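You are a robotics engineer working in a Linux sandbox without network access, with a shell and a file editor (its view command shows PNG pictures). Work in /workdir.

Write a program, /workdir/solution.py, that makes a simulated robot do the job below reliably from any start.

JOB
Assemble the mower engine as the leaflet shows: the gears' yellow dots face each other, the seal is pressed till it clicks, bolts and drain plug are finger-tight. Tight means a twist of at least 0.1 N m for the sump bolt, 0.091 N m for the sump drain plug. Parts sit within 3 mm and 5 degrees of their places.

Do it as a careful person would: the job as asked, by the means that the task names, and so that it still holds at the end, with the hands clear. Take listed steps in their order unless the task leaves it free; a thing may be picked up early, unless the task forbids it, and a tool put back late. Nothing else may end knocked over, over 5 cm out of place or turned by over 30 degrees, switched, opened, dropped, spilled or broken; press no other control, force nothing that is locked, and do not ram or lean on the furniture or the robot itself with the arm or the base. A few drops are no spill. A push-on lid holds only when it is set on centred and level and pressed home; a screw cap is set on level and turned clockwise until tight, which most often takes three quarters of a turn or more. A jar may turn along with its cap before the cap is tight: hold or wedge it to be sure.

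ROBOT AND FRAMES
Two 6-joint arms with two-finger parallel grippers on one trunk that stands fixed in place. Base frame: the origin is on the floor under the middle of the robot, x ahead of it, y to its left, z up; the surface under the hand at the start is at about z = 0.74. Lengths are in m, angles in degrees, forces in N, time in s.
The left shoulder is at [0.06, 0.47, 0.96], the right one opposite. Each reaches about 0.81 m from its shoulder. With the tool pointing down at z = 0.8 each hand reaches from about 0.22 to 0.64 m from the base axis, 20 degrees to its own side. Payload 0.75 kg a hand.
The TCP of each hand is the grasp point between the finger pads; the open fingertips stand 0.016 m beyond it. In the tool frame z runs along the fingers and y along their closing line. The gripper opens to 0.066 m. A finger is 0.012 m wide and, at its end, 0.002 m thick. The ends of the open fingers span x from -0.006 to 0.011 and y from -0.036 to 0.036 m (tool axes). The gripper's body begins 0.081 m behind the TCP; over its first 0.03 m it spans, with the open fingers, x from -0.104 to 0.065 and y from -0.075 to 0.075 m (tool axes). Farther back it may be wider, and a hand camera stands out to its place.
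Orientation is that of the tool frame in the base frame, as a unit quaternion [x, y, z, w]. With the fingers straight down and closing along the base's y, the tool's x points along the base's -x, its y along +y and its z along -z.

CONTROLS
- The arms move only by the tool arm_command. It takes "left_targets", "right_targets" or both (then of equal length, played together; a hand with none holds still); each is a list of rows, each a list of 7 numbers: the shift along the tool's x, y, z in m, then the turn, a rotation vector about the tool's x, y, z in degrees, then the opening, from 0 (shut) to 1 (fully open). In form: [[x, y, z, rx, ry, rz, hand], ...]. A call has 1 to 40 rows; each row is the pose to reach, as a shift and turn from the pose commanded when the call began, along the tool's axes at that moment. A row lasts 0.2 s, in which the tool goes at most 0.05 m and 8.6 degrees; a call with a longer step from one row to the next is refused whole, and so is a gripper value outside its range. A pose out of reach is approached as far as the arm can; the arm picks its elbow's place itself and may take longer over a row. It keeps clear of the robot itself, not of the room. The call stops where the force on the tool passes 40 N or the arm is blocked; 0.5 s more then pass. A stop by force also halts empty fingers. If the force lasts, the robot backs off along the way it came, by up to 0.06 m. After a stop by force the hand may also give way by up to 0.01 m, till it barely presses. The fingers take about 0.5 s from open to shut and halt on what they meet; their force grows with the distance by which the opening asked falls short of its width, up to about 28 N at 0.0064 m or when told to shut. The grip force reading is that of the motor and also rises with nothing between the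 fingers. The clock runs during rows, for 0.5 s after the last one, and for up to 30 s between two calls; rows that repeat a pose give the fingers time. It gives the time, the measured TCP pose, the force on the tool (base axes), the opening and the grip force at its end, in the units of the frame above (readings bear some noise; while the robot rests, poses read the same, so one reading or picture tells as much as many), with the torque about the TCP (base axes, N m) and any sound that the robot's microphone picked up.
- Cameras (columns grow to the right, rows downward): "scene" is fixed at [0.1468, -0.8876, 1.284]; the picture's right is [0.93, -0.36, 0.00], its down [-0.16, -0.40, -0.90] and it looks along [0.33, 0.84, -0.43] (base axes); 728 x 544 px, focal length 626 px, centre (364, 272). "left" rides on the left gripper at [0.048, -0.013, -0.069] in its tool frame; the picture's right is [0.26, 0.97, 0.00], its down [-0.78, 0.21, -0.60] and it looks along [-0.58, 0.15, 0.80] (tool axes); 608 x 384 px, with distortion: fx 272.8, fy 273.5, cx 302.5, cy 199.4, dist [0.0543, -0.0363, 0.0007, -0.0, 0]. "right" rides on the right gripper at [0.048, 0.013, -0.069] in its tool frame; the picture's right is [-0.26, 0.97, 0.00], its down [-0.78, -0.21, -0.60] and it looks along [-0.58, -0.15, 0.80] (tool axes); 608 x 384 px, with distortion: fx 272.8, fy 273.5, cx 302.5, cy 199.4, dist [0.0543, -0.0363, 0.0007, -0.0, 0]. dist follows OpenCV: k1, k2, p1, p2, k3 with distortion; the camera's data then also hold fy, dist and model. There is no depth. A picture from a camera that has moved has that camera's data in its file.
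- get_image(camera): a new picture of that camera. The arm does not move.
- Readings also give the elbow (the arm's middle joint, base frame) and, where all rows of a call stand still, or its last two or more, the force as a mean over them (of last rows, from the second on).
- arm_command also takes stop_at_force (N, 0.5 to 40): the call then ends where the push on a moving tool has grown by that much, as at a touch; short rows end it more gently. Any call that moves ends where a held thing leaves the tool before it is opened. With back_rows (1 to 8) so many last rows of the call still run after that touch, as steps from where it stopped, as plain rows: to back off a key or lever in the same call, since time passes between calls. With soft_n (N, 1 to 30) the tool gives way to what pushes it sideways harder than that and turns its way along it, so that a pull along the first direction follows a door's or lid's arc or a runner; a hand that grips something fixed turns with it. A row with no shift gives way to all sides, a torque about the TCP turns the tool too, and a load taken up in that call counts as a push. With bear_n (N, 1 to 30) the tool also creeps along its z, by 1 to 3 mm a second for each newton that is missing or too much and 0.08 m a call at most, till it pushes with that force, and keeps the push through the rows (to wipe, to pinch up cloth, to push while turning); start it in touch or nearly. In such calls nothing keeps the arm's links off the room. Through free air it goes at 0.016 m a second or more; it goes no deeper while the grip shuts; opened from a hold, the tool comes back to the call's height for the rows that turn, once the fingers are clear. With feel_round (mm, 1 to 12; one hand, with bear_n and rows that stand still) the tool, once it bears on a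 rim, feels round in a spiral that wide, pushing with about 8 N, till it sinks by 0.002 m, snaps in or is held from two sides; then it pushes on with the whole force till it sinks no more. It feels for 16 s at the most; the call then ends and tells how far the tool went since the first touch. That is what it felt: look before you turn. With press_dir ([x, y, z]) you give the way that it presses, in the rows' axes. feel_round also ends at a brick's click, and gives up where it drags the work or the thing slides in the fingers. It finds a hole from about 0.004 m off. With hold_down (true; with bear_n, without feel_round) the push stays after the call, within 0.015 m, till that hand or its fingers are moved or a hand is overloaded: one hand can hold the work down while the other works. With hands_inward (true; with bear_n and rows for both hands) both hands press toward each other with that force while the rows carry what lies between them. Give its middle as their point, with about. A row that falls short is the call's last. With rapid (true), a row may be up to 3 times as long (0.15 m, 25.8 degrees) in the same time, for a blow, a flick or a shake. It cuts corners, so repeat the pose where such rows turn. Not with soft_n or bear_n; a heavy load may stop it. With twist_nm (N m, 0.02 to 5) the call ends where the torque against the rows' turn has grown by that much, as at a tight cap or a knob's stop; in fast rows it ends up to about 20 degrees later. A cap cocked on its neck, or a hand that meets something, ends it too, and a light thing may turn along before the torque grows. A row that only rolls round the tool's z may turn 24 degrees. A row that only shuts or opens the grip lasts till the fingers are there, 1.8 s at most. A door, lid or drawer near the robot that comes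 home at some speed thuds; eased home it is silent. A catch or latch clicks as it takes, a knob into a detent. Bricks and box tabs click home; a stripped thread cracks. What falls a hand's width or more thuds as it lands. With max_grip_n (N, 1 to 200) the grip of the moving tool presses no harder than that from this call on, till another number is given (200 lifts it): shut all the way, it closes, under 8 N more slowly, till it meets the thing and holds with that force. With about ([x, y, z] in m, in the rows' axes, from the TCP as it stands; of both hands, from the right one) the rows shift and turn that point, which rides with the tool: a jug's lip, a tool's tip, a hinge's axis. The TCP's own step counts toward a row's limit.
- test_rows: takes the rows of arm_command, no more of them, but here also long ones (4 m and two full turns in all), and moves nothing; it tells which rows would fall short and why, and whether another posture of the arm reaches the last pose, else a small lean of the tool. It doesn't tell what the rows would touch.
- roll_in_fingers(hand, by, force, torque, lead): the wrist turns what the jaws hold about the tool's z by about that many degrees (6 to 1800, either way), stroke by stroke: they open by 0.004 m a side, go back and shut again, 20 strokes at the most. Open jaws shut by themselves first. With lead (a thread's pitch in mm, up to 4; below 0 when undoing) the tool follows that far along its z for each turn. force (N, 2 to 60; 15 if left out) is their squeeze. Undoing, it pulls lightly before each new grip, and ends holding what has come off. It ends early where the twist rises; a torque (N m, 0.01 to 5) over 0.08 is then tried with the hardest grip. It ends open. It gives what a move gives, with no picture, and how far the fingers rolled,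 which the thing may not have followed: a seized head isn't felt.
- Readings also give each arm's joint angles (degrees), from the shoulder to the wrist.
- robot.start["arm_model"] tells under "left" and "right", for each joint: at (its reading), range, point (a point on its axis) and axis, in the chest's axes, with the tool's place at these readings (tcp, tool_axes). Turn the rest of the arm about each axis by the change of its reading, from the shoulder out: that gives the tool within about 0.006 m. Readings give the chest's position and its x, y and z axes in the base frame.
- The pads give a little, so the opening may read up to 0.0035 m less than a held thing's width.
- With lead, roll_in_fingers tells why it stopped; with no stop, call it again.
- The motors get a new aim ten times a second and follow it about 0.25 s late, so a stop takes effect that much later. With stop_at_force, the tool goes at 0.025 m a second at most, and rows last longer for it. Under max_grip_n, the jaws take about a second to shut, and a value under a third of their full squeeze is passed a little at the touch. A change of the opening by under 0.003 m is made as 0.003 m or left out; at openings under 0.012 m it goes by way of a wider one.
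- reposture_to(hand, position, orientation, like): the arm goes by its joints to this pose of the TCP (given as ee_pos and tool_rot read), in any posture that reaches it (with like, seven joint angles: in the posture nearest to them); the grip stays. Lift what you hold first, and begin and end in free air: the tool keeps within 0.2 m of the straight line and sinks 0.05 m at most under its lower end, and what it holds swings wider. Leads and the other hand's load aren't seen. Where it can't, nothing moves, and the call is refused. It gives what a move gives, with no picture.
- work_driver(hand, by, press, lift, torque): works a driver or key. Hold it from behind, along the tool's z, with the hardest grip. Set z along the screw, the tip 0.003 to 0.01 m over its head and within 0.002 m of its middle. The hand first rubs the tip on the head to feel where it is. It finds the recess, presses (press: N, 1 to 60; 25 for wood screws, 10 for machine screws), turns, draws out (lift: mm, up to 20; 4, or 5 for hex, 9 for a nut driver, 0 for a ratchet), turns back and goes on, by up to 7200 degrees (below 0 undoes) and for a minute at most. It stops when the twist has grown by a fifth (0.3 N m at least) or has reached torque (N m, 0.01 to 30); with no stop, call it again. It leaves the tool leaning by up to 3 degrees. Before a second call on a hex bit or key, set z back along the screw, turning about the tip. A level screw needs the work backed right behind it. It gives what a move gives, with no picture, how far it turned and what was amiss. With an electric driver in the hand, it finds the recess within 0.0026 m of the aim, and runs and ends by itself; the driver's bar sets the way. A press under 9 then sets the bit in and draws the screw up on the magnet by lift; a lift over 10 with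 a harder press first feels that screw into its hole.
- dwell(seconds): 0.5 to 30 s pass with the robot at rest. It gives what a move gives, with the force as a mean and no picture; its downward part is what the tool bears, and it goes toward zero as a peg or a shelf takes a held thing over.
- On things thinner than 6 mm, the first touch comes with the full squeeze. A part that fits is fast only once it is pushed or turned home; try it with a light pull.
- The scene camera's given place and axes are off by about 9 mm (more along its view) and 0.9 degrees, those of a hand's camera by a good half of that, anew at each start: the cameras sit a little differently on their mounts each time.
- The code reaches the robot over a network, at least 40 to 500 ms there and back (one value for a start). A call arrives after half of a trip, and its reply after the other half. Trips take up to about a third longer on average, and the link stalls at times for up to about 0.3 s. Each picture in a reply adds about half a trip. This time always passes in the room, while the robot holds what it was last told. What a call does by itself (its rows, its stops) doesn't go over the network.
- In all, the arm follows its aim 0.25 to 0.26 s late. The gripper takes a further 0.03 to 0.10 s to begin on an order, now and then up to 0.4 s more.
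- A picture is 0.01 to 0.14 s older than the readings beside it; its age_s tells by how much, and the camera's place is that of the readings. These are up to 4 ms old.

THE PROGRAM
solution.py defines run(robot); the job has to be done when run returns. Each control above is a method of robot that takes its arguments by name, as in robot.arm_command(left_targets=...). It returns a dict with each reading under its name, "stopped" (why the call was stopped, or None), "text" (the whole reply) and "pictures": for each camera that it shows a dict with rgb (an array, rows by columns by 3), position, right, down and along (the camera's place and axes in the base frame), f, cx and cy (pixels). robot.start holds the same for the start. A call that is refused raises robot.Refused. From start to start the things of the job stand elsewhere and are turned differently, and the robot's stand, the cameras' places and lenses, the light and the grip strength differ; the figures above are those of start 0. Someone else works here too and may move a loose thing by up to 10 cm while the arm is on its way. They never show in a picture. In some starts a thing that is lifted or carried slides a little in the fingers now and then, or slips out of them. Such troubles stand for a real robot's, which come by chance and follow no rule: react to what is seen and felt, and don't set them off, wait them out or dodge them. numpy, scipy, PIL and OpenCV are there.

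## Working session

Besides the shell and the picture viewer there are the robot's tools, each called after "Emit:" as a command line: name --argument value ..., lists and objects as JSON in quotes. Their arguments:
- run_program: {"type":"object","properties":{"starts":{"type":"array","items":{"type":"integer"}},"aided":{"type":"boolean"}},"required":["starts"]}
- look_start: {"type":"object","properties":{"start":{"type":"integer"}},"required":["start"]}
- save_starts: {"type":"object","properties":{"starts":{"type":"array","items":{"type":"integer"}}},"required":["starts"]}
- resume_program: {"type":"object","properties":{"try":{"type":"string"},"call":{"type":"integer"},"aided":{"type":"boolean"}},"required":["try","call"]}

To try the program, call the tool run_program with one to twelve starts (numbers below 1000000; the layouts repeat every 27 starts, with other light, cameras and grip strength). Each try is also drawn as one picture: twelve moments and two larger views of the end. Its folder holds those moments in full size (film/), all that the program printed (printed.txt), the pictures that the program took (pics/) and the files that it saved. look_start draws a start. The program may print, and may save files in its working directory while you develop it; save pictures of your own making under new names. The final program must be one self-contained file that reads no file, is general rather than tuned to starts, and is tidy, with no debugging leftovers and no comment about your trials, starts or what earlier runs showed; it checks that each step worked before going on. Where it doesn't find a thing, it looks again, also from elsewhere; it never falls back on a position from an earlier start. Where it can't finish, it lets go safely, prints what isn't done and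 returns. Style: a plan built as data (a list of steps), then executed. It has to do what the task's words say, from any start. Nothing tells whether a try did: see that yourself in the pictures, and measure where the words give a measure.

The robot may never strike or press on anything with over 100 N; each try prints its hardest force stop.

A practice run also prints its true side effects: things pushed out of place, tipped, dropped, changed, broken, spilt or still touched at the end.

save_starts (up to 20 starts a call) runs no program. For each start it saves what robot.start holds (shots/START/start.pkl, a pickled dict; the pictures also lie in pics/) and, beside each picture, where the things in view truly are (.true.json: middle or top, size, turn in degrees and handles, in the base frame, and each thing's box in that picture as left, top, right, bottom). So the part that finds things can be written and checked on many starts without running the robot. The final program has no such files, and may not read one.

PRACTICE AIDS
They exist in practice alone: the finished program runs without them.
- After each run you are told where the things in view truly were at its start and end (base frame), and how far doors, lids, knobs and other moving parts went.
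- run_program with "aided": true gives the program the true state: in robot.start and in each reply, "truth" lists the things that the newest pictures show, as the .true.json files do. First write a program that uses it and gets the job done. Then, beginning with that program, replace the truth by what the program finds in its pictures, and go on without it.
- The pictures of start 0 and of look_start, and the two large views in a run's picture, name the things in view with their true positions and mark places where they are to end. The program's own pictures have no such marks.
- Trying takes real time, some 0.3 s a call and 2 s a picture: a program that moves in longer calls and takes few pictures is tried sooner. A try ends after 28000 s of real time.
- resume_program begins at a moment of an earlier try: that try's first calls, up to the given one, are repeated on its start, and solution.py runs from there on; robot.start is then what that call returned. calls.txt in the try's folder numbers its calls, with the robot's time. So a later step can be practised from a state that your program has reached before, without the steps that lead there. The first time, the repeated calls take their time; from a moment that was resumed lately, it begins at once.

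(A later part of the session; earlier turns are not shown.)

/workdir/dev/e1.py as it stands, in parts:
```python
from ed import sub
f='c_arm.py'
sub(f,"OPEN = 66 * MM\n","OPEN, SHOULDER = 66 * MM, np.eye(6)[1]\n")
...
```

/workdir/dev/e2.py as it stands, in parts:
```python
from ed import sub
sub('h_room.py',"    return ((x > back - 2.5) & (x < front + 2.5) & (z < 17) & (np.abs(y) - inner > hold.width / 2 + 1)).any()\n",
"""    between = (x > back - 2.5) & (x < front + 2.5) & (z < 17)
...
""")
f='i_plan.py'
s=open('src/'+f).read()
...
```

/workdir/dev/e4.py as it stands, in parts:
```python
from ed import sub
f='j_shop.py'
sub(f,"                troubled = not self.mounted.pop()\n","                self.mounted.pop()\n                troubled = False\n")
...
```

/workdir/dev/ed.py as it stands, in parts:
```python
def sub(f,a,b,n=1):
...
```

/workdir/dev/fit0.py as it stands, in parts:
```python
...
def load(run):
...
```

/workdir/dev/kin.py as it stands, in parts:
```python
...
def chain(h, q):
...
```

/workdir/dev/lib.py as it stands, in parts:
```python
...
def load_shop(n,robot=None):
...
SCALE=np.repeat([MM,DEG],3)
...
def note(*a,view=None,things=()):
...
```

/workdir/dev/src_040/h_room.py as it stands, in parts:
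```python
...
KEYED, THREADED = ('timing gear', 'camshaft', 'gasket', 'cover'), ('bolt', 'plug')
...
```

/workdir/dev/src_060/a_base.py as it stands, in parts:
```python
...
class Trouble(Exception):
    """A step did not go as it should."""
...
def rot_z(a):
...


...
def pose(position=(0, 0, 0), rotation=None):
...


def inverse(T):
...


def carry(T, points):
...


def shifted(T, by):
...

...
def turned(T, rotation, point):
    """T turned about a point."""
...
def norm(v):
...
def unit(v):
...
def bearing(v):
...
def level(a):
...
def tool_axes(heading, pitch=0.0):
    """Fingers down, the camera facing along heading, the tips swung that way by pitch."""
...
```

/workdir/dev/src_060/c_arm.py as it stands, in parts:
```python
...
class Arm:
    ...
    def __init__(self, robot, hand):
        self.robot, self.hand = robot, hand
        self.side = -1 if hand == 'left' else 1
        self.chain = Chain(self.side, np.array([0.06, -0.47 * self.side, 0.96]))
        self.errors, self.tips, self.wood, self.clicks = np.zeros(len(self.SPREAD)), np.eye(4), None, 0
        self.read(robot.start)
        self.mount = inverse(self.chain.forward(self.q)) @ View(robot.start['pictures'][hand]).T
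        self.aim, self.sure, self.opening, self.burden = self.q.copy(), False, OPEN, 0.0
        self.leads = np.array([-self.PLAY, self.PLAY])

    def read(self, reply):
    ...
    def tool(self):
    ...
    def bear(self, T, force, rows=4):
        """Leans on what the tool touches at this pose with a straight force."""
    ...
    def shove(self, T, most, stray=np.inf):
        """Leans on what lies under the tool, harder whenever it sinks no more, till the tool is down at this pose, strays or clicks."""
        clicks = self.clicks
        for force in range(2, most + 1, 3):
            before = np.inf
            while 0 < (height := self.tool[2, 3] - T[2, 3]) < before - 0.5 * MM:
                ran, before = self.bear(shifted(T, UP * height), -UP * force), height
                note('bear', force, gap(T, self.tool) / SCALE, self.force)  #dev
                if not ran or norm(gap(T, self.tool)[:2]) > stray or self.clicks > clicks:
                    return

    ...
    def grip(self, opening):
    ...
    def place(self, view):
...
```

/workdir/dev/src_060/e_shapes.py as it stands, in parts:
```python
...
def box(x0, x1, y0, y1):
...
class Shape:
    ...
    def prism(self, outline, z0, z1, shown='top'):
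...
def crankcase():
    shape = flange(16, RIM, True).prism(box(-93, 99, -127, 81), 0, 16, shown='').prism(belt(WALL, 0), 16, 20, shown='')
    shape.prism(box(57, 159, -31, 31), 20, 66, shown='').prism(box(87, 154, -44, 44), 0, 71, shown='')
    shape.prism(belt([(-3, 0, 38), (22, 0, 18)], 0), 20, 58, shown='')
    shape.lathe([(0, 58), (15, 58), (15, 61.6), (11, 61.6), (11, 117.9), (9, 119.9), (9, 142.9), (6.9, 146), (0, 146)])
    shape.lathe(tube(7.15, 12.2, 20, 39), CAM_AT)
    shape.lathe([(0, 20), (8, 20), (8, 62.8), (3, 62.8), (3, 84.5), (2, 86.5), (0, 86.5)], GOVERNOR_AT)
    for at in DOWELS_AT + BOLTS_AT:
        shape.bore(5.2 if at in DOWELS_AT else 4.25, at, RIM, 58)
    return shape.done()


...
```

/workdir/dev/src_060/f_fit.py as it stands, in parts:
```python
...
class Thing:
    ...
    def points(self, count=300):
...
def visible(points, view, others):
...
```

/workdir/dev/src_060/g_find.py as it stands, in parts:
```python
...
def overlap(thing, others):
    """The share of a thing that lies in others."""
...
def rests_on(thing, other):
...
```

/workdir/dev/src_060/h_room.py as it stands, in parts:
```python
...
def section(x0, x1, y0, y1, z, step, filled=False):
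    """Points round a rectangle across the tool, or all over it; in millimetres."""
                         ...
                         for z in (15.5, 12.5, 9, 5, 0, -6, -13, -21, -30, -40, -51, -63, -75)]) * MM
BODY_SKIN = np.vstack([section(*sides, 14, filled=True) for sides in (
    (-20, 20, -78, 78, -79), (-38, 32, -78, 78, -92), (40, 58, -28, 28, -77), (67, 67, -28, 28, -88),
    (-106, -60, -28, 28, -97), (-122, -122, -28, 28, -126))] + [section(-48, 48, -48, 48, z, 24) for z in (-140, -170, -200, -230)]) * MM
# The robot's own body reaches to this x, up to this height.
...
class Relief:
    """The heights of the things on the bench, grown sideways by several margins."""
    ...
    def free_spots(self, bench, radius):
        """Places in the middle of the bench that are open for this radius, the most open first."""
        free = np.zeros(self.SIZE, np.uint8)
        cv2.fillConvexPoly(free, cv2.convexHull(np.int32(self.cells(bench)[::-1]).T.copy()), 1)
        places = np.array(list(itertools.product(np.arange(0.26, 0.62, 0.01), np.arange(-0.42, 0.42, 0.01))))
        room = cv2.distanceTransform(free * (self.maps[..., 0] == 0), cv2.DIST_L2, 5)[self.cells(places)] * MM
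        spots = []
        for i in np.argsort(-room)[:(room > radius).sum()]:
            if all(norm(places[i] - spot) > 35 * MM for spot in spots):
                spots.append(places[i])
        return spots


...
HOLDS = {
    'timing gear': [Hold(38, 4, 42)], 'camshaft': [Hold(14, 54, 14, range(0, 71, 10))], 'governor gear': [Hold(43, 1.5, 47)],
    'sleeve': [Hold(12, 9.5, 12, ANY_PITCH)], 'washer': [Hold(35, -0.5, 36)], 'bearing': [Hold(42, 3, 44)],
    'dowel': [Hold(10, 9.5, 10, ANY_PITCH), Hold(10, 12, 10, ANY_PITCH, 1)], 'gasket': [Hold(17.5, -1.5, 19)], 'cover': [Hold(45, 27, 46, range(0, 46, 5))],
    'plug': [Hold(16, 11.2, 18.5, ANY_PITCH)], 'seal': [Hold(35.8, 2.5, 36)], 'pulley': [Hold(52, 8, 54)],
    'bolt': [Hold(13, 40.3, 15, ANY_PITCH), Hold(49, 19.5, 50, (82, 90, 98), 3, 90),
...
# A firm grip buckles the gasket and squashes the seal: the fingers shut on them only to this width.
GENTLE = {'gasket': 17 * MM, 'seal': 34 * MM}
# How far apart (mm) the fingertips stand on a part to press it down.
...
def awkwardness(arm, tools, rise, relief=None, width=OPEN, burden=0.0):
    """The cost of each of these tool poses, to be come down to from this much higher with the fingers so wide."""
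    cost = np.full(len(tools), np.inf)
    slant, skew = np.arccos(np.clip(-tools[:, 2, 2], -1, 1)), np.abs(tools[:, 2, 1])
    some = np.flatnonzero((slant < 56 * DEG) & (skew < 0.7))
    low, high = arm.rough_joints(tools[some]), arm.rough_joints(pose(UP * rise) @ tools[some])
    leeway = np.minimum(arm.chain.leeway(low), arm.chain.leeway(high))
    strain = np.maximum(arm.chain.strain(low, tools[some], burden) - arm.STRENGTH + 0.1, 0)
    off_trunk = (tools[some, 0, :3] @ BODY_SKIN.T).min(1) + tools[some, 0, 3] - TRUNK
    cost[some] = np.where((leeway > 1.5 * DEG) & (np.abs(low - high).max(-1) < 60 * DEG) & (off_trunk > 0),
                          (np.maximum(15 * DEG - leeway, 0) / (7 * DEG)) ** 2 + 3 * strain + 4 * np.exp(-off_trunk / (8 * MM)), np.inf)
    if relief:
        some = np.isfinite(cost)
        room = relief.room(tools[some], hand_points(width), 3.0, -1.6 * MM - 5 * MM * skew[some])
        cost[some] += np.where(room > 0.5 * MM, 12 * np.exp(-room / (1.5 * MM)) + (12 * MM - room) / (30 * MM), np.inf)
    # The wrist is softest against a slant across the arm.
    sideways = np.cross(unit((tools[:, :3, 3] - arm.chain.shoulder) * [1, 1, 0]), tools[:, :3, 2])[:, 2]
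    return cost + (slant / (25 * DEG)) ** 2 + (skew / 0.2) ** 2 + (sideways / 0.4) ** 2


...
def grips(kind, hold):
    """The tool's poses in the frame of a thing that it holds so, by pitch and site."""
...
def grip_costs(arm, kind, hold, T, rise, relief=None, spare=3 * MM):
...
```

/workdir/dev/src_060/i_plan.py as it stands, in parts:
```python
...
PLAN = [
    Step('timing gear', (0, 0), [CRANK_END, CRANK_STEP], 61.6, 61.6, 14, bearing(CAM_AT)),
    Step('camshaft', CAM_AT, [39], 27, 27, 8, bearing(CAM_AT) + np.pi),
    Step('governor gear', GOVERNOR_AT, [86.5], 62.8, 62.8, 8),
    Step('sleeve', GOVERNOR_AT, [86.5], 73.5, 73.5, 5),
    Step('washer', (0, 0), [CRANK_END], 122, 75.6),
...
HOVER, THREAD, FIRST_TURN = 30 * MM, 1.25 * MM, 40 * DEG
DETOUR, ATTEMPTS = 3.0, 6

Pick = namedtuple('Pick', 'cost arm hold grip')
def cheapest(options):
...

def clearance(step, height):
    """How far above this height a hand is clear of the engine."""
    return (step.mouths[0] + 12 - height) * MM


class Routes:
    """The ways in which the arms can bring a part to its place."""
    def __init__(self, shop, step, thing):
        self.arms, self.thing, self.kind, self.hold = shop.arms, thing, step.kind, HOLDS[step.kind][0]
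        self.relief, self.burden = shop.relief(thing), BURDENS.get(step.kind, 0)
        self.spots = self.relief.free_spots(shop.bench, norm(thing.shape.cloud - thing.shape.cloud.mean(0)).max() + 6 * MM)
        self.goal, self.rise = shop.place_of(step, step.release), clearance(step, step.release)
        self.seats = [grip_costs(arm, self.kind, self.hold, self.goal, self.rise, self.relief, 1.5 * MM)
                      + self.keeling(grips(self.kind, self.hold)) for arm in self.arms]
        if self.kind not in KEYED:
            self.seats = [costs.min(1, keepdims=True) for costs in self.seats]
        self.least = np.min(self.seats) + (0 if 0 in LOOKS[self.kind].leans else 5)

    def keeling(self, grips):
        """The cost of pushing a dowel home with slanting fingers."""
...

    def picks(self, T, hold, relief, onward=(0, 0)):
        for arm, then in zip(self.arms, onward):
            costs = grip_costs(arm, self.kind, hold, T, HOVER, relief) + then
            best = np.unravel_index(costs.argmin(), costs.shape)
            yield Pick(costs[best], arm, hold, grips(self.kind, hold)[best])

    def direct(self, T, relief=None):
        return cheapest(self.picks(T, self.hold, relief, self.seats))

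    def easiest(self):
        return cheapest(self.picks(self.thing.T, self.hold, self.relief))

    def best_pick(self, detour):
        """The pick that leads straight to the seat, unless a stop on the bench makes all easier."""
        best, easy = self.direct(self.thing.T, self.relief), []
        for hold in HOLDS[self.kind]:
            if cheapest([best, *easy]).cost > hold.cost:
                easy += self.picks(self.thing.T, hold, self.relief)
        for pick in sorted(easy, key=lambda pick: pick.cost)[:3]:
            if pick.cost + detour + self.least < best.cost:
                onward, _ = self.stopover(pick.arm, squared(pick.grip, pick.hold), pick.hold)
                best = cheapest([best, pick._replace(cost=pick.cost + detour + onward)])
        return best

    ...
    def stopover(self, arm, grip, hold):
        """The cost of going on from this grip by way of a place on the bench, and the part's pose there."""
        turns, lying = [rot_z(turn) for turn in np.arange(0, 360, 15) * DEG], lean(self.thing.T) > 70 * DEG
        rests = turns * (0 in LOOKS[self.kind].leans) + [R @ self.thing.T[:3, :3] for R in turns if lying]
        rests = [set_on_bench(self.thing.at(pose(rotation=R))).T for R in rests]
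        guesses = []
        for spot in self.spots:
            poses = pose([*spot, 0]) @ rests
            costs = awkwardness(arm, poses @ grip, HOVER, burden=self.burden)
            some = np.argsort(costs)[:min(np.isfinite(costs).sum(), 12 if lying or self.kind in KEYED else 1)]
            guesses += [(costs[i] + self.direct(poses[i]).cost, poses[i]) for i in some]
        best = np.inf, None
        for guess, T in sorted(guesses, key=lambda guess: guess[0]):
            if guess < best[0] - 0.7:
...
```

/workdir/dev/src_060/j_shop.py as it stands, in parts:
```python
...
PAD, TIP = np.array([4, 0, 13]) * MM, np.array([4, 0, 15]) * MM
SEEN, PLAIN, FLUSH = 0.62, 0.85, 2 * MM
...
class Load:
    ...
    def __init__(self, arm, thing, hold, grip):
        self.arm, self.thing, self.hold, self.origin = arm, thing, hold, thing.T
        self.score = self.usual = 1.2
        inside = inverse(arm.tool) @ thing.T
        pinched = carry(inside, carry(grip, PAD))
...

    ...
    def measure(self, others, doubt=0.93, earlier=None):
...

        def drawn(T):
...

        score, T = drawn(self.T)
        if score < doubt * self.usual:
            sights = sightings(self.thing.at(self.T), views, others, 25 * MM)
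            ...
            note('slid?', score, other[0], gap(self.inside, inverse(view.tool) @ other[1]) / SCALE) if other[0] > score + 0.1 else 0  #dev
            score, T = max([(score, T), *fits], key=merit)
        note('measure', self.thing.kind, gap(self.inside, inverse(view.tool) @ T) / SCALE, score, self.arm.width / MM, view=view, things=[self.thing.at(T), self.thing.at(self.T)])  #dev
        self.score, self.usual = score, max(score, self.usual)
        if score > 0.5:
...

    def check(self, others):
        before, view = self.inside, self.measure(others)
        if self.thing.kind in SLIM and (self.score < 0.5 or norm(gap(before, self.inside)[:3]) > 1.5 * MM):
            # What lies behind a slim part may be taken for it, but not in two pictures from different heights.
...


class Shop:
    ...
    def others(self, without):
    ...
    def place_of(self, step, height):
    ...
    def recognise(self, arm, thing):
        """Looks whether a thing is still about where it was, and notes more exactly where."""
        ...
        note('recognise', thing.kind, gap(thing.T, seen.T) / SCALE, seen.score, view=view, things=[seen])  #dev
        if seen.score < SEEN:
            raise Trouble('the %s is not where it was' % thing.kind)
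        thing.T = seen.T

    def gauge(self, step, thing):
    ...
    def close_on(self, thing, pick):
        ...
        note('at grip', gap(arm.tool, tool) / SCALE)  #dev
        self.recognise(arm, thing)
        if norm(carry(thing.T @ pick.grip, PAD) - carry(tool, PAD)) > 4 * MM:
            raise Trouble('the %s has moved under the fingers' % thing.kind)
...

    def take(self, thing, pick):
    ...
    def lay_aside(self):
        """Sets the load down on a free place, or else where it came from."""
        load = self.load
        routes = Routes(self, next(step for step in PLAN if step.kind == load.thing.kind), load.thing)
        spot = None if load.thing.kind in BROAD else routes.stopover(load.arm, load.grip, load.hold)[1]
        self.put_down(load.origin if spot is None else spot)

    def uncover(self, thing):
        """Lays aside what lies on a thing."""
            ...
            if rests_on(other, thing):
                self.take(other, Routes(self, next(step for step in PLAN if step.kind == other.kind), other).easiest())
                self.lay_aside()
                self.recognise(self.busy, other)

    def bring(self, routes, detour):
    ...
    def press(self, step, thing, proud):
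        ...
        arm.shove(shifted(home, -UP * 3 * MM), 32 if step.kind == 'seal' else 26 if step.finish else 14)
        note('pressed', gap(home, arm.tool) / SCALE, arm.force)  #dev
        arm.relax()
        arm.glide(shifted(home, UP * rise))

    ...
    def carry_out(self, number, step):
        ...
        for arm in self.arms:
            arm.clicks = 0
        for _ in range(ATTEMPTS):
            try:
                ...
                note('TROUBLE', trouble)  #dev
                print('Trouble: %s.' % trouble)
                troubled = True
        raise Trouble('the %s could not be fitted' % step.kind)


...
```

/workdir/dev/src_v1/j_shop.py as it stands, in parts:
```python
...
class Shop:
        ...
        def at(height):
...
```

```bash
cd /workdir/dev; python - <<'X'
from ed import sub
sub('e_shapes.py',"shape.prism(box(57, 159, -31, 31), 20, 66, shown='')","shape.prism(box(57, 165, -32, 32), 0, 66, shown='')")
# ---- arm
sub('c_arm.py',"        self.leads = np.array([-self.PLAY, self.PLAY])\n","        self.leads, self.mishaps = np.array([-self.PLAY, self.PLAY]), []\n")
sub('c_arm.py',"if not ran or norm(gap(T, self.tool)[:2]) > stray or self.clicks > clicks:","if not ran or norm(gap(T, self.tool)[:2]) > stray or self.clicks > clicks or self.force[2] > max(most + 5, 31):")
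# ---- room
sub('h_room.py',"""BODY_SKIN = np.vstack([section(*sides, 14, filled=True) for sides in (
    (-20, 20, -78, 78, -79), (-38, 32, -78, 78, -92), (40, 58, -28, 28, -77), (67, 67, -28, 28, -88),
    (-106, -60, -28, 28, -97), (-122, -122, -28, 28, -126))] + [section(-48, 48, -48, 48, z, 24) for z in (-140, -170, -200, -230)]) * MM""",
"""BODY_SKIN = np.vstack([section(*sides, filled=True) for sides in (
    (-20, 20, -78, 78, -76.5, 10), (-38, 32, -78, 78, -92, 14), (40, 58, -28, 28, -76.5, 10), (67, 67, -28, 28, -88, 10),
    (-106, -60, -28, 28, -97, 14), (-122, -122, -28, 28, -126, 14))] + [section(-48, 48, -48, 48, z, 24) for z in (-140, -170, -200, -230)]) * MM""")
sub('h_room.py',"'seal': 34 * MM}","'seal': 32 * MM}")
sub('h_room.py',"""    # The wrist is softest against""","""    for mishap in arm.mishaps:
        cost += 5 * np.exp(-norm(tools[:, :3, 3] - mishap[:3, 3]) / (100 * MM) - ((tools - mishap)[:, :3, :3] ** 2).sum((1, 2)))
    # The wrist is softest against""")
sub('h_room.py',"""        places = np.array(list(itertools.product(np.arange(0.26, 0.62, 0.01), np.arange(-0.42, 0.42, 0.01))))""",
"""        places = np.array(list(itertools.product(np.arange(0.26, 0.62 + radius, 0.01), np.arange(-0.4 - 2 * radius, 0.4 + 2 * radius, 0.01))))""")
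# ---- plan
sub('i_plan.py',"DETOUR, ATTEMPTS = 3.0, 6","DETOUR, CORNERED, ATTEMPTS = 3.0, 13.0, 6")
sub('i_plan.py','''def clearance(step, height):''','''def step_of(thing):
    return next(step for step in PLAN if step.kind == thing.kind)


def picks(arms, kind, hold, T, relief, onward=(0, 0)):
    """Each arm's best way to take a kind from this pose with this hold, given what the way on will cost."""
    for arm, then in zip(arms, onward):
        costs = grip_costs(arm, kind, hold, T, HOVER, relief) + then
        best = np.unravel_index(costs.argmin(), costs.shape)
        yield Pick(costs[best], arm, hold, grips(kind, hold)[best])


def easy_picks(arms, thing, relief, limit=np.inf):
    """The ways to take a thing with any hold that may cost less than the limit, the easiest first."""
    found = []
    for hold in HOLDS[thing.kind]:
        if hold.cost <= min([limit, *(pick.cost for pick in found)]):
            found += picks(arms, thing.kind, hold, thing.T, relief)
    return sorted(found, key=lambda pick: pick.cost)


def clearance(step, height):''')
sub('i_plan.py','''        self.spots = self.relief.free_spots(shop.bench, norm(thing.shape.cloud - thing.shape.cloud.mean(0)).max() + 6 * MM)
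        self.goal, self.rise = shop.place_of(step, step.release), clearance(step, step.release)
        self.seats = [grip_costs(arm, self.kind, self.hold, self.goal, self.rise, self.relief, 1.5 * MM)
                      + self.keeling(grips(self.kind, self.hold)) for arm in self.arms]
        if self.kind not in KEYED:
            self.seats = [costs.min(1, keepdims=True) for costs in self.seats]
        self.least = np.min(self.seats) + (0 if 0 in LOOKS[self.kind].leans else 5)
''','''        self.spots = self.relief.free_spots(shop.bench, min(norm(thing.shape.cloud - thing.shape.cloud.mean(0)).max() + 6 * MM, 80 * MM))
        self.goal, self.rise = shop.place_of(step, step.release), clearance(step, step.release)
        self.seats = [self.seat_costs(arm) for arm in self.arms]
        self.least = np.min(self.seats) + (0 if 0 in LOOKS[self.kind].leans else 5)

    def seat_costs(self, arm):
        """What each grip costs at the end of the way."""
        costs = grip_costs(arm, self.kind, self.hold, self.goal, self.rise, self.relief, 1.5 * MM) + self.keeling(grips(self.kind, self.hold))
        return costs if self.kind in KEYED else costs.min(1, keepdims=True)
''')
sub('i_plan.py','''    def picks(self, T, hold, relief, onward=(0, 0)):
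        for arm, then in zip(self.arms, onward):
            costs = grip_costs(arm, self.kind, hold, T, HOVER, relief) + then
            best = np.unravel_index(costs.argmin(), costs.shape)
            yield Pick(costs[best], arm, hold, grips(self.kind, hold)[best])

    def direct(self, T, relief=None):
        return cheapest(self.picks(T, self.hold, relief, self.seats))

    def easiest(self):
        return cheapest(self.picks(self.thing.T, self.hold, self.relief))
''','''    def direct(self, T, relief=None):
        return cheapest(picks(self.arms, self.kind, self.hold, T, relief, self.seats))
''')
sub('i_plan.py','''        best, easy = self.direct(self.thing.T, self.relief), []
        for hold in HOLDS[self.kind]:
            if cheapest([best, *easy]).cost > hold.cost:
                easy += self.picks(self.thing.T, hold, self.relief)
        for pick in sorted(easy, key=lambda pick: pick.cost)[:3]:
''','''        best = self.direct(self.thing.T, self.relief)
        for pick in easy_picks(self.arms, self.thing, self.relief, best.cost)[:3]:
''')
sub('i_plan.py','''            costs = awkwardness(arm, poses @ grip, HOVER, burden=self.burden)
''','''            costs = awkwardness(arm, poses @ grip, HOVER, burden=self.burden)
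            costs[self.relief.room(poses, self.thing.at(pose()).points(), 3.0, -MM) < 5 * MM] = np.inf
''')
s=open('src/i_plan.py').read()
s+='''

class Raking(Routes):
    """The ways in which the arms can push a thing out of a corner with the tip of a bolt."""

    def __init__(self, shop, bolt, target):
        self.arms, self.target, self.others = shop.arms, target, [thing for thing in shop.others(bolt) if thing is not target]
        self.cleared = Relief(self.others)
        strokes = sorted((self.stroke(level(turn * DEG)) for turn in range(0, 360, 15)), key=lambda stroke: stroke[0])
        self.strokes = [stroke for stroke in strokes[:10] if np.isfinite(stroke[0])]
        super().__init__(shop, step_of(bolt), bolt)
        self.rise = HOVER

    def stroke(self, way):
        """The cost of pushing the target this way to where a wide grip is easy; where the tip begins, and how it goes."""
        body, options = self.target.points(), [(np.inf, 0)]
        middle = np.r_[body.mean(0)[:2], BENCH]
        for far in np.arange(15, 170, 15) * MM:
            if overlap(self.target.at(shifted(self.target.T, way * far)), self.others) > 0.04 or far / (15 * MM) > min(options)[0]:
                break
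            pick = cheapest(picks(self.arms, 'bearing', HOLDS['bearing'][0], pose(middle + way * far), self.cleared))
            options.append((pick.cost + far / (15 * MM), far))
        cost, far = min(options)
        starts = middle - way * np.arange(60)[:, None] * MM
        start = starts[(norm(starts[:, None, :2] - body[:, :2]).min(1) > 7.5 * MM).argmax()]
        return cost, start + UP * 2 * MM, way * (min(far, 50 * MM) + 8 * MM)

    def pushing(self, arm, grip):
        """The cost of the best push with this grip on the bolt, the bolt's pose at its start, and its way."""
        probe = self.thing.at(inverse(grip)).points(120)
        radial = bearing(self.target.middle - arm.chain.shoulder)
        tools = np.array([pose(rotation=tool_axes(radial + turn, slant) @ rot_z(roll)) for slant, turn, roll in
                          np.array(list(itertools.product(range(2, 51, 8), range(-60, 61, 30), range(0, 360, 20)))) * DEG])
        tools = tools[(tools @ inverse(grip))[:, 2, 2] > np.cos(62 * DEG)]
        bolts = tools @ inverse(grip)
        tools[:, :3, 3] -= bolts[:, :3, 3] + bolts[:, :3, 2] * 2 * MM
        tools[:, 2, 3] -= (tools[:, 2, :3] @ probe.T).min(1) + tools[:, 2, 3]
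        best = np.inf, None, None
        for worth, start, way in self.strokes:
            # A shank that leans over the thing would ride up on it.
            costs, slant = np.zeros(len(tools)), bolts[:, :3, 2] @ unit(way)
            for share, relief in ((0, self.relief), (1, self.cleared), (0.5, self.cleared)):
                some = np.flatnonzero(costs + worth < best[0])
                poses = pose(start + way * share) @ tools[some]
                room = relief.room(poses, probe, 3.0, 0.0)
                here = awkwardness(arm, poses, HOVER, relief, self.hold.width * MM) + np.where(room > 0.5 * MM, 8 * np.exp(-room / MM), np.inf)
                costs[costs + worth >= best[0]] = np.inf
                costs[some] = np.maximum(costs[some], here + np.where(slant > 0, 16, 3)[some] * slant[some] ** 2)
            if len(costs) and costs.min() + worth < best[0]:
                best = costs.min() + worth, pose(start) @ tools[costs.argmin()] @ inverse(grip), way
        return best

    def seat_costs(self, arm):
        table = grips(self.kind, self.hold)[:, 0]
        return np.array([[self.pushing(arm, grip)[0] if 0.45 < -grip[2, 2] < 0.8 else np.inf] for grip in table])

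    def seating(self, arm, grip, hold):
        return self.pushing(arm, grip)[:2] if hold == self.hold else (np.inf, None)
'''
open('src/i_plan.py','w').write(s)
# ---- shop
sub('j_shop.py',"""        self.score = self.usual = 1.2
""","""        self.score, self.usual, self.doubtful = 1.2, 1.2, False
""")
sub('j_shop.py',"""        score, T = drawn(self.T)
        if score < doubt""","""        (score, T), self.doubtful = drawn(self.T), False
        if score < doubt""")
sub('j_shop.py',"""            score, T = max([(score, T), *fits], key=merit)
""","""            score, T = max([(score, T), *fits], key=merit)
            self.doubtful = any(fit[0] > score + 0.1 for fit in fits)
""")
sub('j_shop.py',"(self.score < 0.5 or norm(gap(before, self.inside)[:3]) > 1.5 * MM):","(self.doubtful or self.score < 0.5 or norm(gap(before, self.inside)[:3]) > 1.5 * MM):")
sub('j_shop.py',"""        if seen.score < SEEN:
            raise Trouble('the %s is not where it was' % thing.kind)
        thing.T = seen.T
""","""        if seen.score > SEEN:
            thing.T = seen.T
        elif visible(thing.points(60), view, self.others(thing)).mean() > 0.3:
            raise Trouble('the %s is not where it was' % thing.kind)
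""")
sub('j_shop.py',"""        self.recognise(arm, thing)
        if norm(carry(thing.T @ pick.grip, PAD) - carry(tool, PAD)) > 4 * MM:""","""        if norm(carry(arm.tool, PAD) - carry(tool, PAD)) > 4 * MM:
            raise Trouble('the %s hand does not get down to the %s' % (arm.hand, thing.kind))
        self.recognise(arm, thing)
        if norm(carry(thing.T @ pick.grip, PAD) - carry(tool, PAD)) > 4 * MM:""")
sub('j_shop.py',"""        routes = Routes(self, next(step for step in PLAN if step.kind == load.thing.kind), load.thing)
        spot = None if load.thing.kind in BROAD else routes.stopover(load.arm, load.grip, load.hold)[1]
""","""        spot = None if load.thing.kind in BROAD else Routes(self, step_of(load.thing), load.thing).stopover(load.arm, load.grip, load.hold)[1]
""")
sub('j_shop.py',"""                self.take(other, Routes(self, next(step for step in PLAN if step.kind == other.kind), other).easiest())
                self.lay_aside()
                self.recognise(self.busy, other)
""","""                self.shift(other)
""")
sub('j_shop.py',"""    def uncover(self, thing):""","""    def easiest(self, thing):
        return easy_picks(self.arms, thing, self.relief(thing))[0]

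    def shift(self, thing):
        \"\"\"Moves a thing to a free place.\"\"\"
        pick = self.easiest(thing)
        if not np.isfinite(pick.cost):
            raise Trouble('no hand gets at the %s' % thing.kind)
        self.take(thing, pick)
        self.lay_aside()
        self.recognise(self.busy, thing)

    def uncover(self, thing):""")
sub('j_shop.py',"""        note('pressed', gap(home, arm.tool) / SCALE, arm.force)  #dev
""","""        if step.finish and arm.tool[2, 3] > home[2, 3] + 2.5 * MM:
            # A part that is cocked comes free as it is turned to and fro under the fingers.
            for turn in np.array([25, -25, 0]) * DEG:
                arm.bear(turned(shifted(home, UP * (arm.tool[2, 3] - home[2, 3])), rot(home[:3, 2] * turn), carry(arm.tool, TIP)), -UP * 12)
                note('twisted', gap(home, arm.tool) / SCALE, arm.force)  #dev
            arm.mishaps.append(home)
        note('pressed', gap(home, arm.tool) / SCALE, arm.force)  #dev
""")
sub('j_shop.py',"""            arm.clicks = 0
        for _ in range(ATTEMPTS):""","""            arm.clicks, arm.mishaps = 0, []
        for _ in range(ATTEMPTS):""")
sub('j_shop.py',"""                print('Trouble: %s.' % trouble)
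""","""                print('Trouble: %s.' % trouble)
                self.busy.mishaps.append(self.busy.tool)
""")
X
cat > t_rake.py <<'X'
from lib import *
def state(n,upto):
    S=load_shop(n)
    for st in PLAN[:upto]:
        c=[t for t in S.loose if t.kind==st.kind]
        if c: c[0].T=S.place_of(st,st.seat);S.mounted.append(c[0])
    return S
if __name__=='__main__':
  for n in map(int,sys.argv[1:]):
    out=[];t0=time.time()
    for i in (0,1,2,3,4,5,6,8):
        S=state(n,i)
        for t in S.loose:
            if (t.kind==PLAN[i].kind and i<8) or (i==8 and t.kind not in BROAD):
                if any(rests_on(o,t) for o in S.loose): continue
                c=S.easiest(t).cost;c2=c
                if i==8: c2=easy_picks(S.arms,t,Relief(S.others(t)+[Thing(s.kind,S.place_of(s,s.seat)) for s in PLAN[9:14]]))[0].cost
                if max(c,c2)>8.5: out.append('%s(%.2f,%.2f) %.0f/%.0f'%(t.kind[:4],*t.middle[:2],c,c2))
    print('L%d'%(n%27),n,' '.join(out),flush=True)
X
export OMP_NUM_THREADS=1; (python t_rake.py 0 28 29 30 31 32 33 34 35 9 37 11 12 > /tmp/a.txt 2>&1 &  python t_rake.py 40 14 42 43 44 45 19 47 48 49 50 51 52 > /tmp/b.txt 2>&1; wait); cat /tmp/a.txt /tmp/b.txt
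```

```text
L0 0 bolt(0.59,0.01) 11/inf
L1 28 bolt(0.56,0.06) 11/19 bolt(0.59,0.13) inf/inf
L2 29 
L3 30 
L4 31 
L5 32 
L6 33 
L7 34 bolt(0.62,-0.03) 12/15 bolt(0.56,-0.03) 4/10
L8 35 bolt(0.61,-0.03) 12/12
L9 9 bolt(0.55,0.07) 8/inf
L10 37 bear(0.58,-0.03) inf/inf
L11 11 
L12 12 
L13 40 
L14 14 gove(0.61,0.12) inf/inf
L15 42 seal(0.58,0.08) inf/inf bolt(0.64,0.08) inf/inf bolt(0.61,0.00) 20/20
L16 43 
L17 44 seal(0.60,0.00) inf/inf bolt(0.62,0.07) inf/inf
L18 45 
L19 19 bolt(0.61,-0.03) 15/16
L20 47 dowe(0.57,0.21) inf/inf
L21 48 bolt(0.58,0.02) 12/inf
L22 49 bolt(0.61,-0.08) 9/9 bolt(0.62,0.03) 9/9
L23 50 bolt(0.50,-0.13) 11/12
L24 51 
L25 52 
```

```bash
cd /workdir/dev; wc -l src/*.py; cat src/i_plan.py
```

```text
   206 src/a_base.py
   189 src/b_camera.py
   290 src/c_arm.py
    16 src/d_survey.py
   266 src/e_shapes.py
   187 src/f_fit.py
   312 src/g_find.py
   166 src/h_room.py
   175 src/i_plan.py
   644 src/j_shop.py
  2451 total


# ---------------------------------------------------------------------------- the plan

# Where a part goes in the engine's frame: its place, and the heights of its foot where it has to find a way in,
# where it is let go and where it ends (all in mm); how hard it may be pushed (N); its turn; what is done to it then.
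Step = namedtuple('Step', 'kind at mouths release seat force turn finish', defaults=(0, 0.0, None))
CRANK_END, CRANK_STEP, DOWEL_END = 146, 120, 82.7
PLAN = [
    Step('timing gear', (0, 0), [CRANK_END, CRANK_STEP], 61.6, 61.6, 14, bearing(CAM_AT)),
    Step('camshaft', CAM_AT, [39], 27, 27, 8, bearing(CAM_AT) + np.pi),
    Step('governor gear', GOVERNOR_AT, [86.5], 62.8, 62.8, 8),
    Step('sleeve', GOVERNOR_AT, [86.5], 73.5, 73.5, 5),
    Step('washer', (0, 0), [CRANK_END], 122, 75.6),
    Step('bearing', (0, 0), [CRANK_END, CRANK_STEP], 112, 77.6, 8, finish='press'),
    *(Step('dowel', at, [RIM], 64, 62.7, 26, finish='press') for at in DOWELS_AT),
    Step('gasket', (0, 0), [DOWEL_END], 81.5, RIM),
    Step('cover', (0, 0), [CRANK_END, 111.5, 88, DOWEL_END], 73.5, 73.5, 14),
    *(Step('bolt', at, [98.2], 70, 60.3, 5, finish='screw') for at in BOLTS_AT),
    Step('plug', PLUG_AT, [103.8], 104.3, 95.2, finish='screw'),
    Step('seal', (0, 0), [CRANK_END], 122, 108, finish='press'),
    Step('pulley', (0, 0), [CRANK_END], 119.9, 119.9, 20),
]
HOVER, THREAD, FIRST_TURN = 30 * MM, 1.25 * MM, 40 * DEG
DETOUR, CORNERED, ATTEMPTS = 3.0, 13.0, 6

Pick = namedtuple('Pick', 'cost arm hold grip')


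def cheapest(options):
    return min(options, key=lambda option: option[0])


def step_of(thing):
    return next(step for step in PLAN if step.kind == thing.kind)


def picks(arms, kind, hold, T, relief, onward=(0, 0)):
    """Each arm's best way to take a kind from this pose with this hold, given what the way on will cost."""
    for arm, then in zip(arms, onward):
        costs = grip_costs(arm, kind, hold, T, HOVER, relief) + then
        best = np.unravel_index(costs.argmin(), costs.shape)
        yield Pick(costs[best], arm, hold, grips(kind, hold)[best])


def easy_picks(arms, thing, relief, limit=np.inf):
    """The ways to take a thing with any hold that may cost less than the limit, the easiest first."""
    found = []
    for hold in HOLDS[thing.kind]:
        if hold.cost <= min([limit, *(pick.cost for pick in found)]):
            found += picks(arms, thing.kind, hold, thing.T, relief)
    return sorted(found, key=lambda pick: pick.cost)


def clearance(step, height):
    """How far above this height a hand is clear of the engine."""
    return (step.mouths[0] + 12 - height) * MM


class Routes:
    """The ways in which the arms can bring a part to its place."""

    def __init__(self, shop, step, thing):
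        self.arms, self.thing, self.kind, self.hold = shop.arms, thing, step.kind, HOLDS[step.kind][0]
        self.relief, self.burden = shop.relief(thing), BURDENS.get(step.kind, 0)
        self.spots = self.relief.free_spots(shop.bench, min(norm(thing.shape.cloud - thing.shape.cloud.mean(0)).max() + 6 * MM, 80 * MM))
        self.goal, self.rise = shop.place_of(step, step.release), clearance(step, step.release)
        self.seats = [self.seat_costs(arm) for arm in self.arms]
        self.least = np.min(self.seats) + (0 if 0 in LOOKS[self.kind].leans else 5)

    def seat_costs(self, arm):
        """What each grip costs at the end of the way."""
        costs = grip_costs(arm, self.kind, self.hold, self.goal, self.rise, self.relief, 1.5 * MM) + self.keeling(grips(self.kind, self.hold))
        return costs if self.kind in KEYED else costs.min(1, keepdims=True)

    def keeling(self, grips):
        """The cost of pushing a dowel home with slanting fingers."""
        return (np.arccos(np.clip(-grips[..., 2, 2], -1, 1)) / (15 * DEG)) ** 2 * (self.kind == 'dowel')

    def direct(self, T, relief=None):
        return cheapest(picks(self.arms, self.kind, self.hold, T, relief, self.seats))

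    def best_pick(self, detour):
        """The pick that leads straight to the seat, unless a stop on the bench makes all easier."""
        best = self.direct(self.thing.T, self.relief)
        for pick in easy_picks(self.arms, self.thing, self.relief, best.cost)[:3]:
            if pick.cost + detour + self.least < best.cost:
                onward, _ = self.stopover(pick.arm, squared(pick.grip, pick.hold), pick.hold)
                best = cheapest([best, pick._replace(cost=pick.cost + detour + onward)])
        return best

    def seating(self, arm, grip, hold):
        """The cost of seating the part from this grip, and its pose for that."""
        goals = np.array([spun(self.goal, turn) for turn in np.arange(0, 1 if self.kind in KEYED else 360, 5) * DEG])
        costs = awkwardness(arm, goals @ grip, self.rise, self.relief, (hold.across + 3) * MM, self.burden)
        if self.kind == 'plug':
            costs = np.max([np.roll(costs, turn) for turn in range(round(FIRST_TURN / (5 * DEG)) + 1)], axis=0)
        return cheapest(zip(costs + (drawbacks(self.kind, hold, grip) + self.keeling(grip) if hold == self.hold else np.inf), goals))

    def stopover(self, arm, grip, hold):
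        """The cost of going on from this grip by way of a place on the bench, and the part's pose there."""
        turns, lying = [rot_z(turn) for turn in np.arange(0, 360, 15) * DEG], lean(self.thing.T) > 70 * DEG
        rests = turns * (0 in LOOKS[self.kind].leans) + [R @ self.thing.T[:3, :3] for R in turns if lying]
        rests = [set_on_bench(self.thing.at(pose(rotation=R))).T for R in rests]
        guesses = []
        for spot in self.spots:
            poses = pose([*spot, 0]) @ rests
            costs = awkwardness(arm, poses @ grip, HOVER, burden=self.burden)
            costs[self.relief.room(poses, self.thing.at(pose()).points(), 3.0, -MM) < 5 * MM] = np.inf
            some = np.argsort(costs)[:min(np.isfinite(costs).sum(), 12 if lying or self.kind in KEYED else 1)]
            guesses += [(costs[i] + self.direct(poses[i]).cost, poses[i]) for i in some]
        best = np.inf, None
        for guess, T in sorted(guesses, key=lambda guess: guess[0]):
            if guess < best[0] - 0.7:
                down = awkwardness(arm, shifted(T, UP * 2.5 * MM)[None] @ grip, HOVER, self.relief, (hold.across + 6) * MM, self.burden)[0]
                best = cheapest([best, (down + self.direct(T, self.relief).cost, T)])
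        return best


class Raking(Routes):
    """The ways in which the arms can push a thing out of a corner with the tip of a bolt."""

    def __init__(self, shop, bolt, target):
        self.arms, self.target, self.others = shop.arms, target, [thing for thing in shop.others(bolt) if thing is not target]
        self.cleared = Relief(self.others)
        strokes = sorted((self.stroke(level(turn * DEG)) for turn in range(0, 360, 15)), key=lambda stroke: stroke[0])
        self.strokes = [stroke for stroke in strokes[:10] if np.isfinite(stroke[0])]
        super().__init__(shop, step_of(bolt), bolt)
        self.rise = HOVER

    def stroke(self, way):
        """The cost of pushing the target this way to where a wide grip is easy; where the tip begins, and how it goes."""
        body, options = self.target.points(), [(np.inf, 0)]
        middle = np.r_[body.mean(0)[:2], BENCH]
        for far in np.arange(15, 170, 15) * MM:
            if overlap(self.target.at(shifted(self.target.T, way * far)), self.others) > 0.04 or far / (15 * MM) > min(options)[0]:
                break
            pick = cheapest(picks(self.arms, 'bearing', HOLDS['bearing'][0], pose(middle + way * far), self.cleared))
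            options.append((pick.cost + far / (15 * MM), far))
        cost, far = min(options)
        starts = middle - way * np.arange(60)[:, None] * MM
        start = starts[(norm(starts[:, None, :2] - body[:, :2]).min(1) > 7.5 * MM).argmax()]
        return cost, start + UP * 2 * MM, way * (min(far, 50 * MM) + 8 * MM)

    def pushing(self, arm, grip):
        """The cost of the best push with this grip on the bolt, the bolt's pose at its start, and its way."""
        probe = self.thing.at(inverse(grip)).points(120)
        radial = bearing(self.target.middle - arm.chain.shoulder)
        tools = np.array([pose(rotation=tool_axes(radial + turn, slant) @ rot_z(roll)) for slant, turn, roll in
                          np.array(list(itertools.product(range(2, 51, 8), range(-60, 61, 30), range(0, 360, 20)))) * DEG])
        tools = tools[(tools @ inverse(grip))[:, 2, 2] > np.cos(62 * DEG)]
        bolts = tools @ inverse(grip)
        tools[:, :3, 3] -= bolts[:, :3, 3] + bolts[:, :3, 2] * 2 * MM
        tools[:, 2, 3] -= (tools[:, 2, :3] @ probe.T).min(1) + tools[:, 2, 3]
        best = np.inf, None, None
        for worth, start, way in self.strokes:
            # A shank that leans over the thing would ride up on it.
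            costs, slant = np.zeros(len(tools)), bolts[:, :3, 2] @ unit(way)
            for share, relief in ((0, self.relief), (1, self.cleared), (0.5, self.cleared)):
                some = np.flatnonzero(costs + worth < best[0])
                poses = pose(start + way * share) @ tools[some]
                room = relief.room(poses, probe, 3.0, 0.0)
                here = awkwardness(arm, poses, HOVER, relief, self.hold.width * MM) + np.where(room > 0.5 * MM, 8 * np.exp(-room / MM), np.inf)
                costs[costs + worth >= best[0]] = np.inf
                costs[some] = np.maximum(costs[some], here + np.where(slant > 0, 16, 3)[some] * slant[some] ** 2)
            if len(costs) and costs.min() + worth < best[0]:
                best = costs.min() + worth, pose(start) @ tools[costs.argmin()] @ inverse(grip), way
        return best

    def seat_costs(self, arm):
        table = grips(self.kind, self.hold)[:, 0]
        return np.array([[self.pushing(arm, grip)[0] if 0.45 < -grip[2, 2] < 0.8 else np.inf] for grip in table])

    def seating(self, arm, grip, hold):
        return self.pushing(arm, grip)[:2] if hold == self.hold else (np.inf, None)
```

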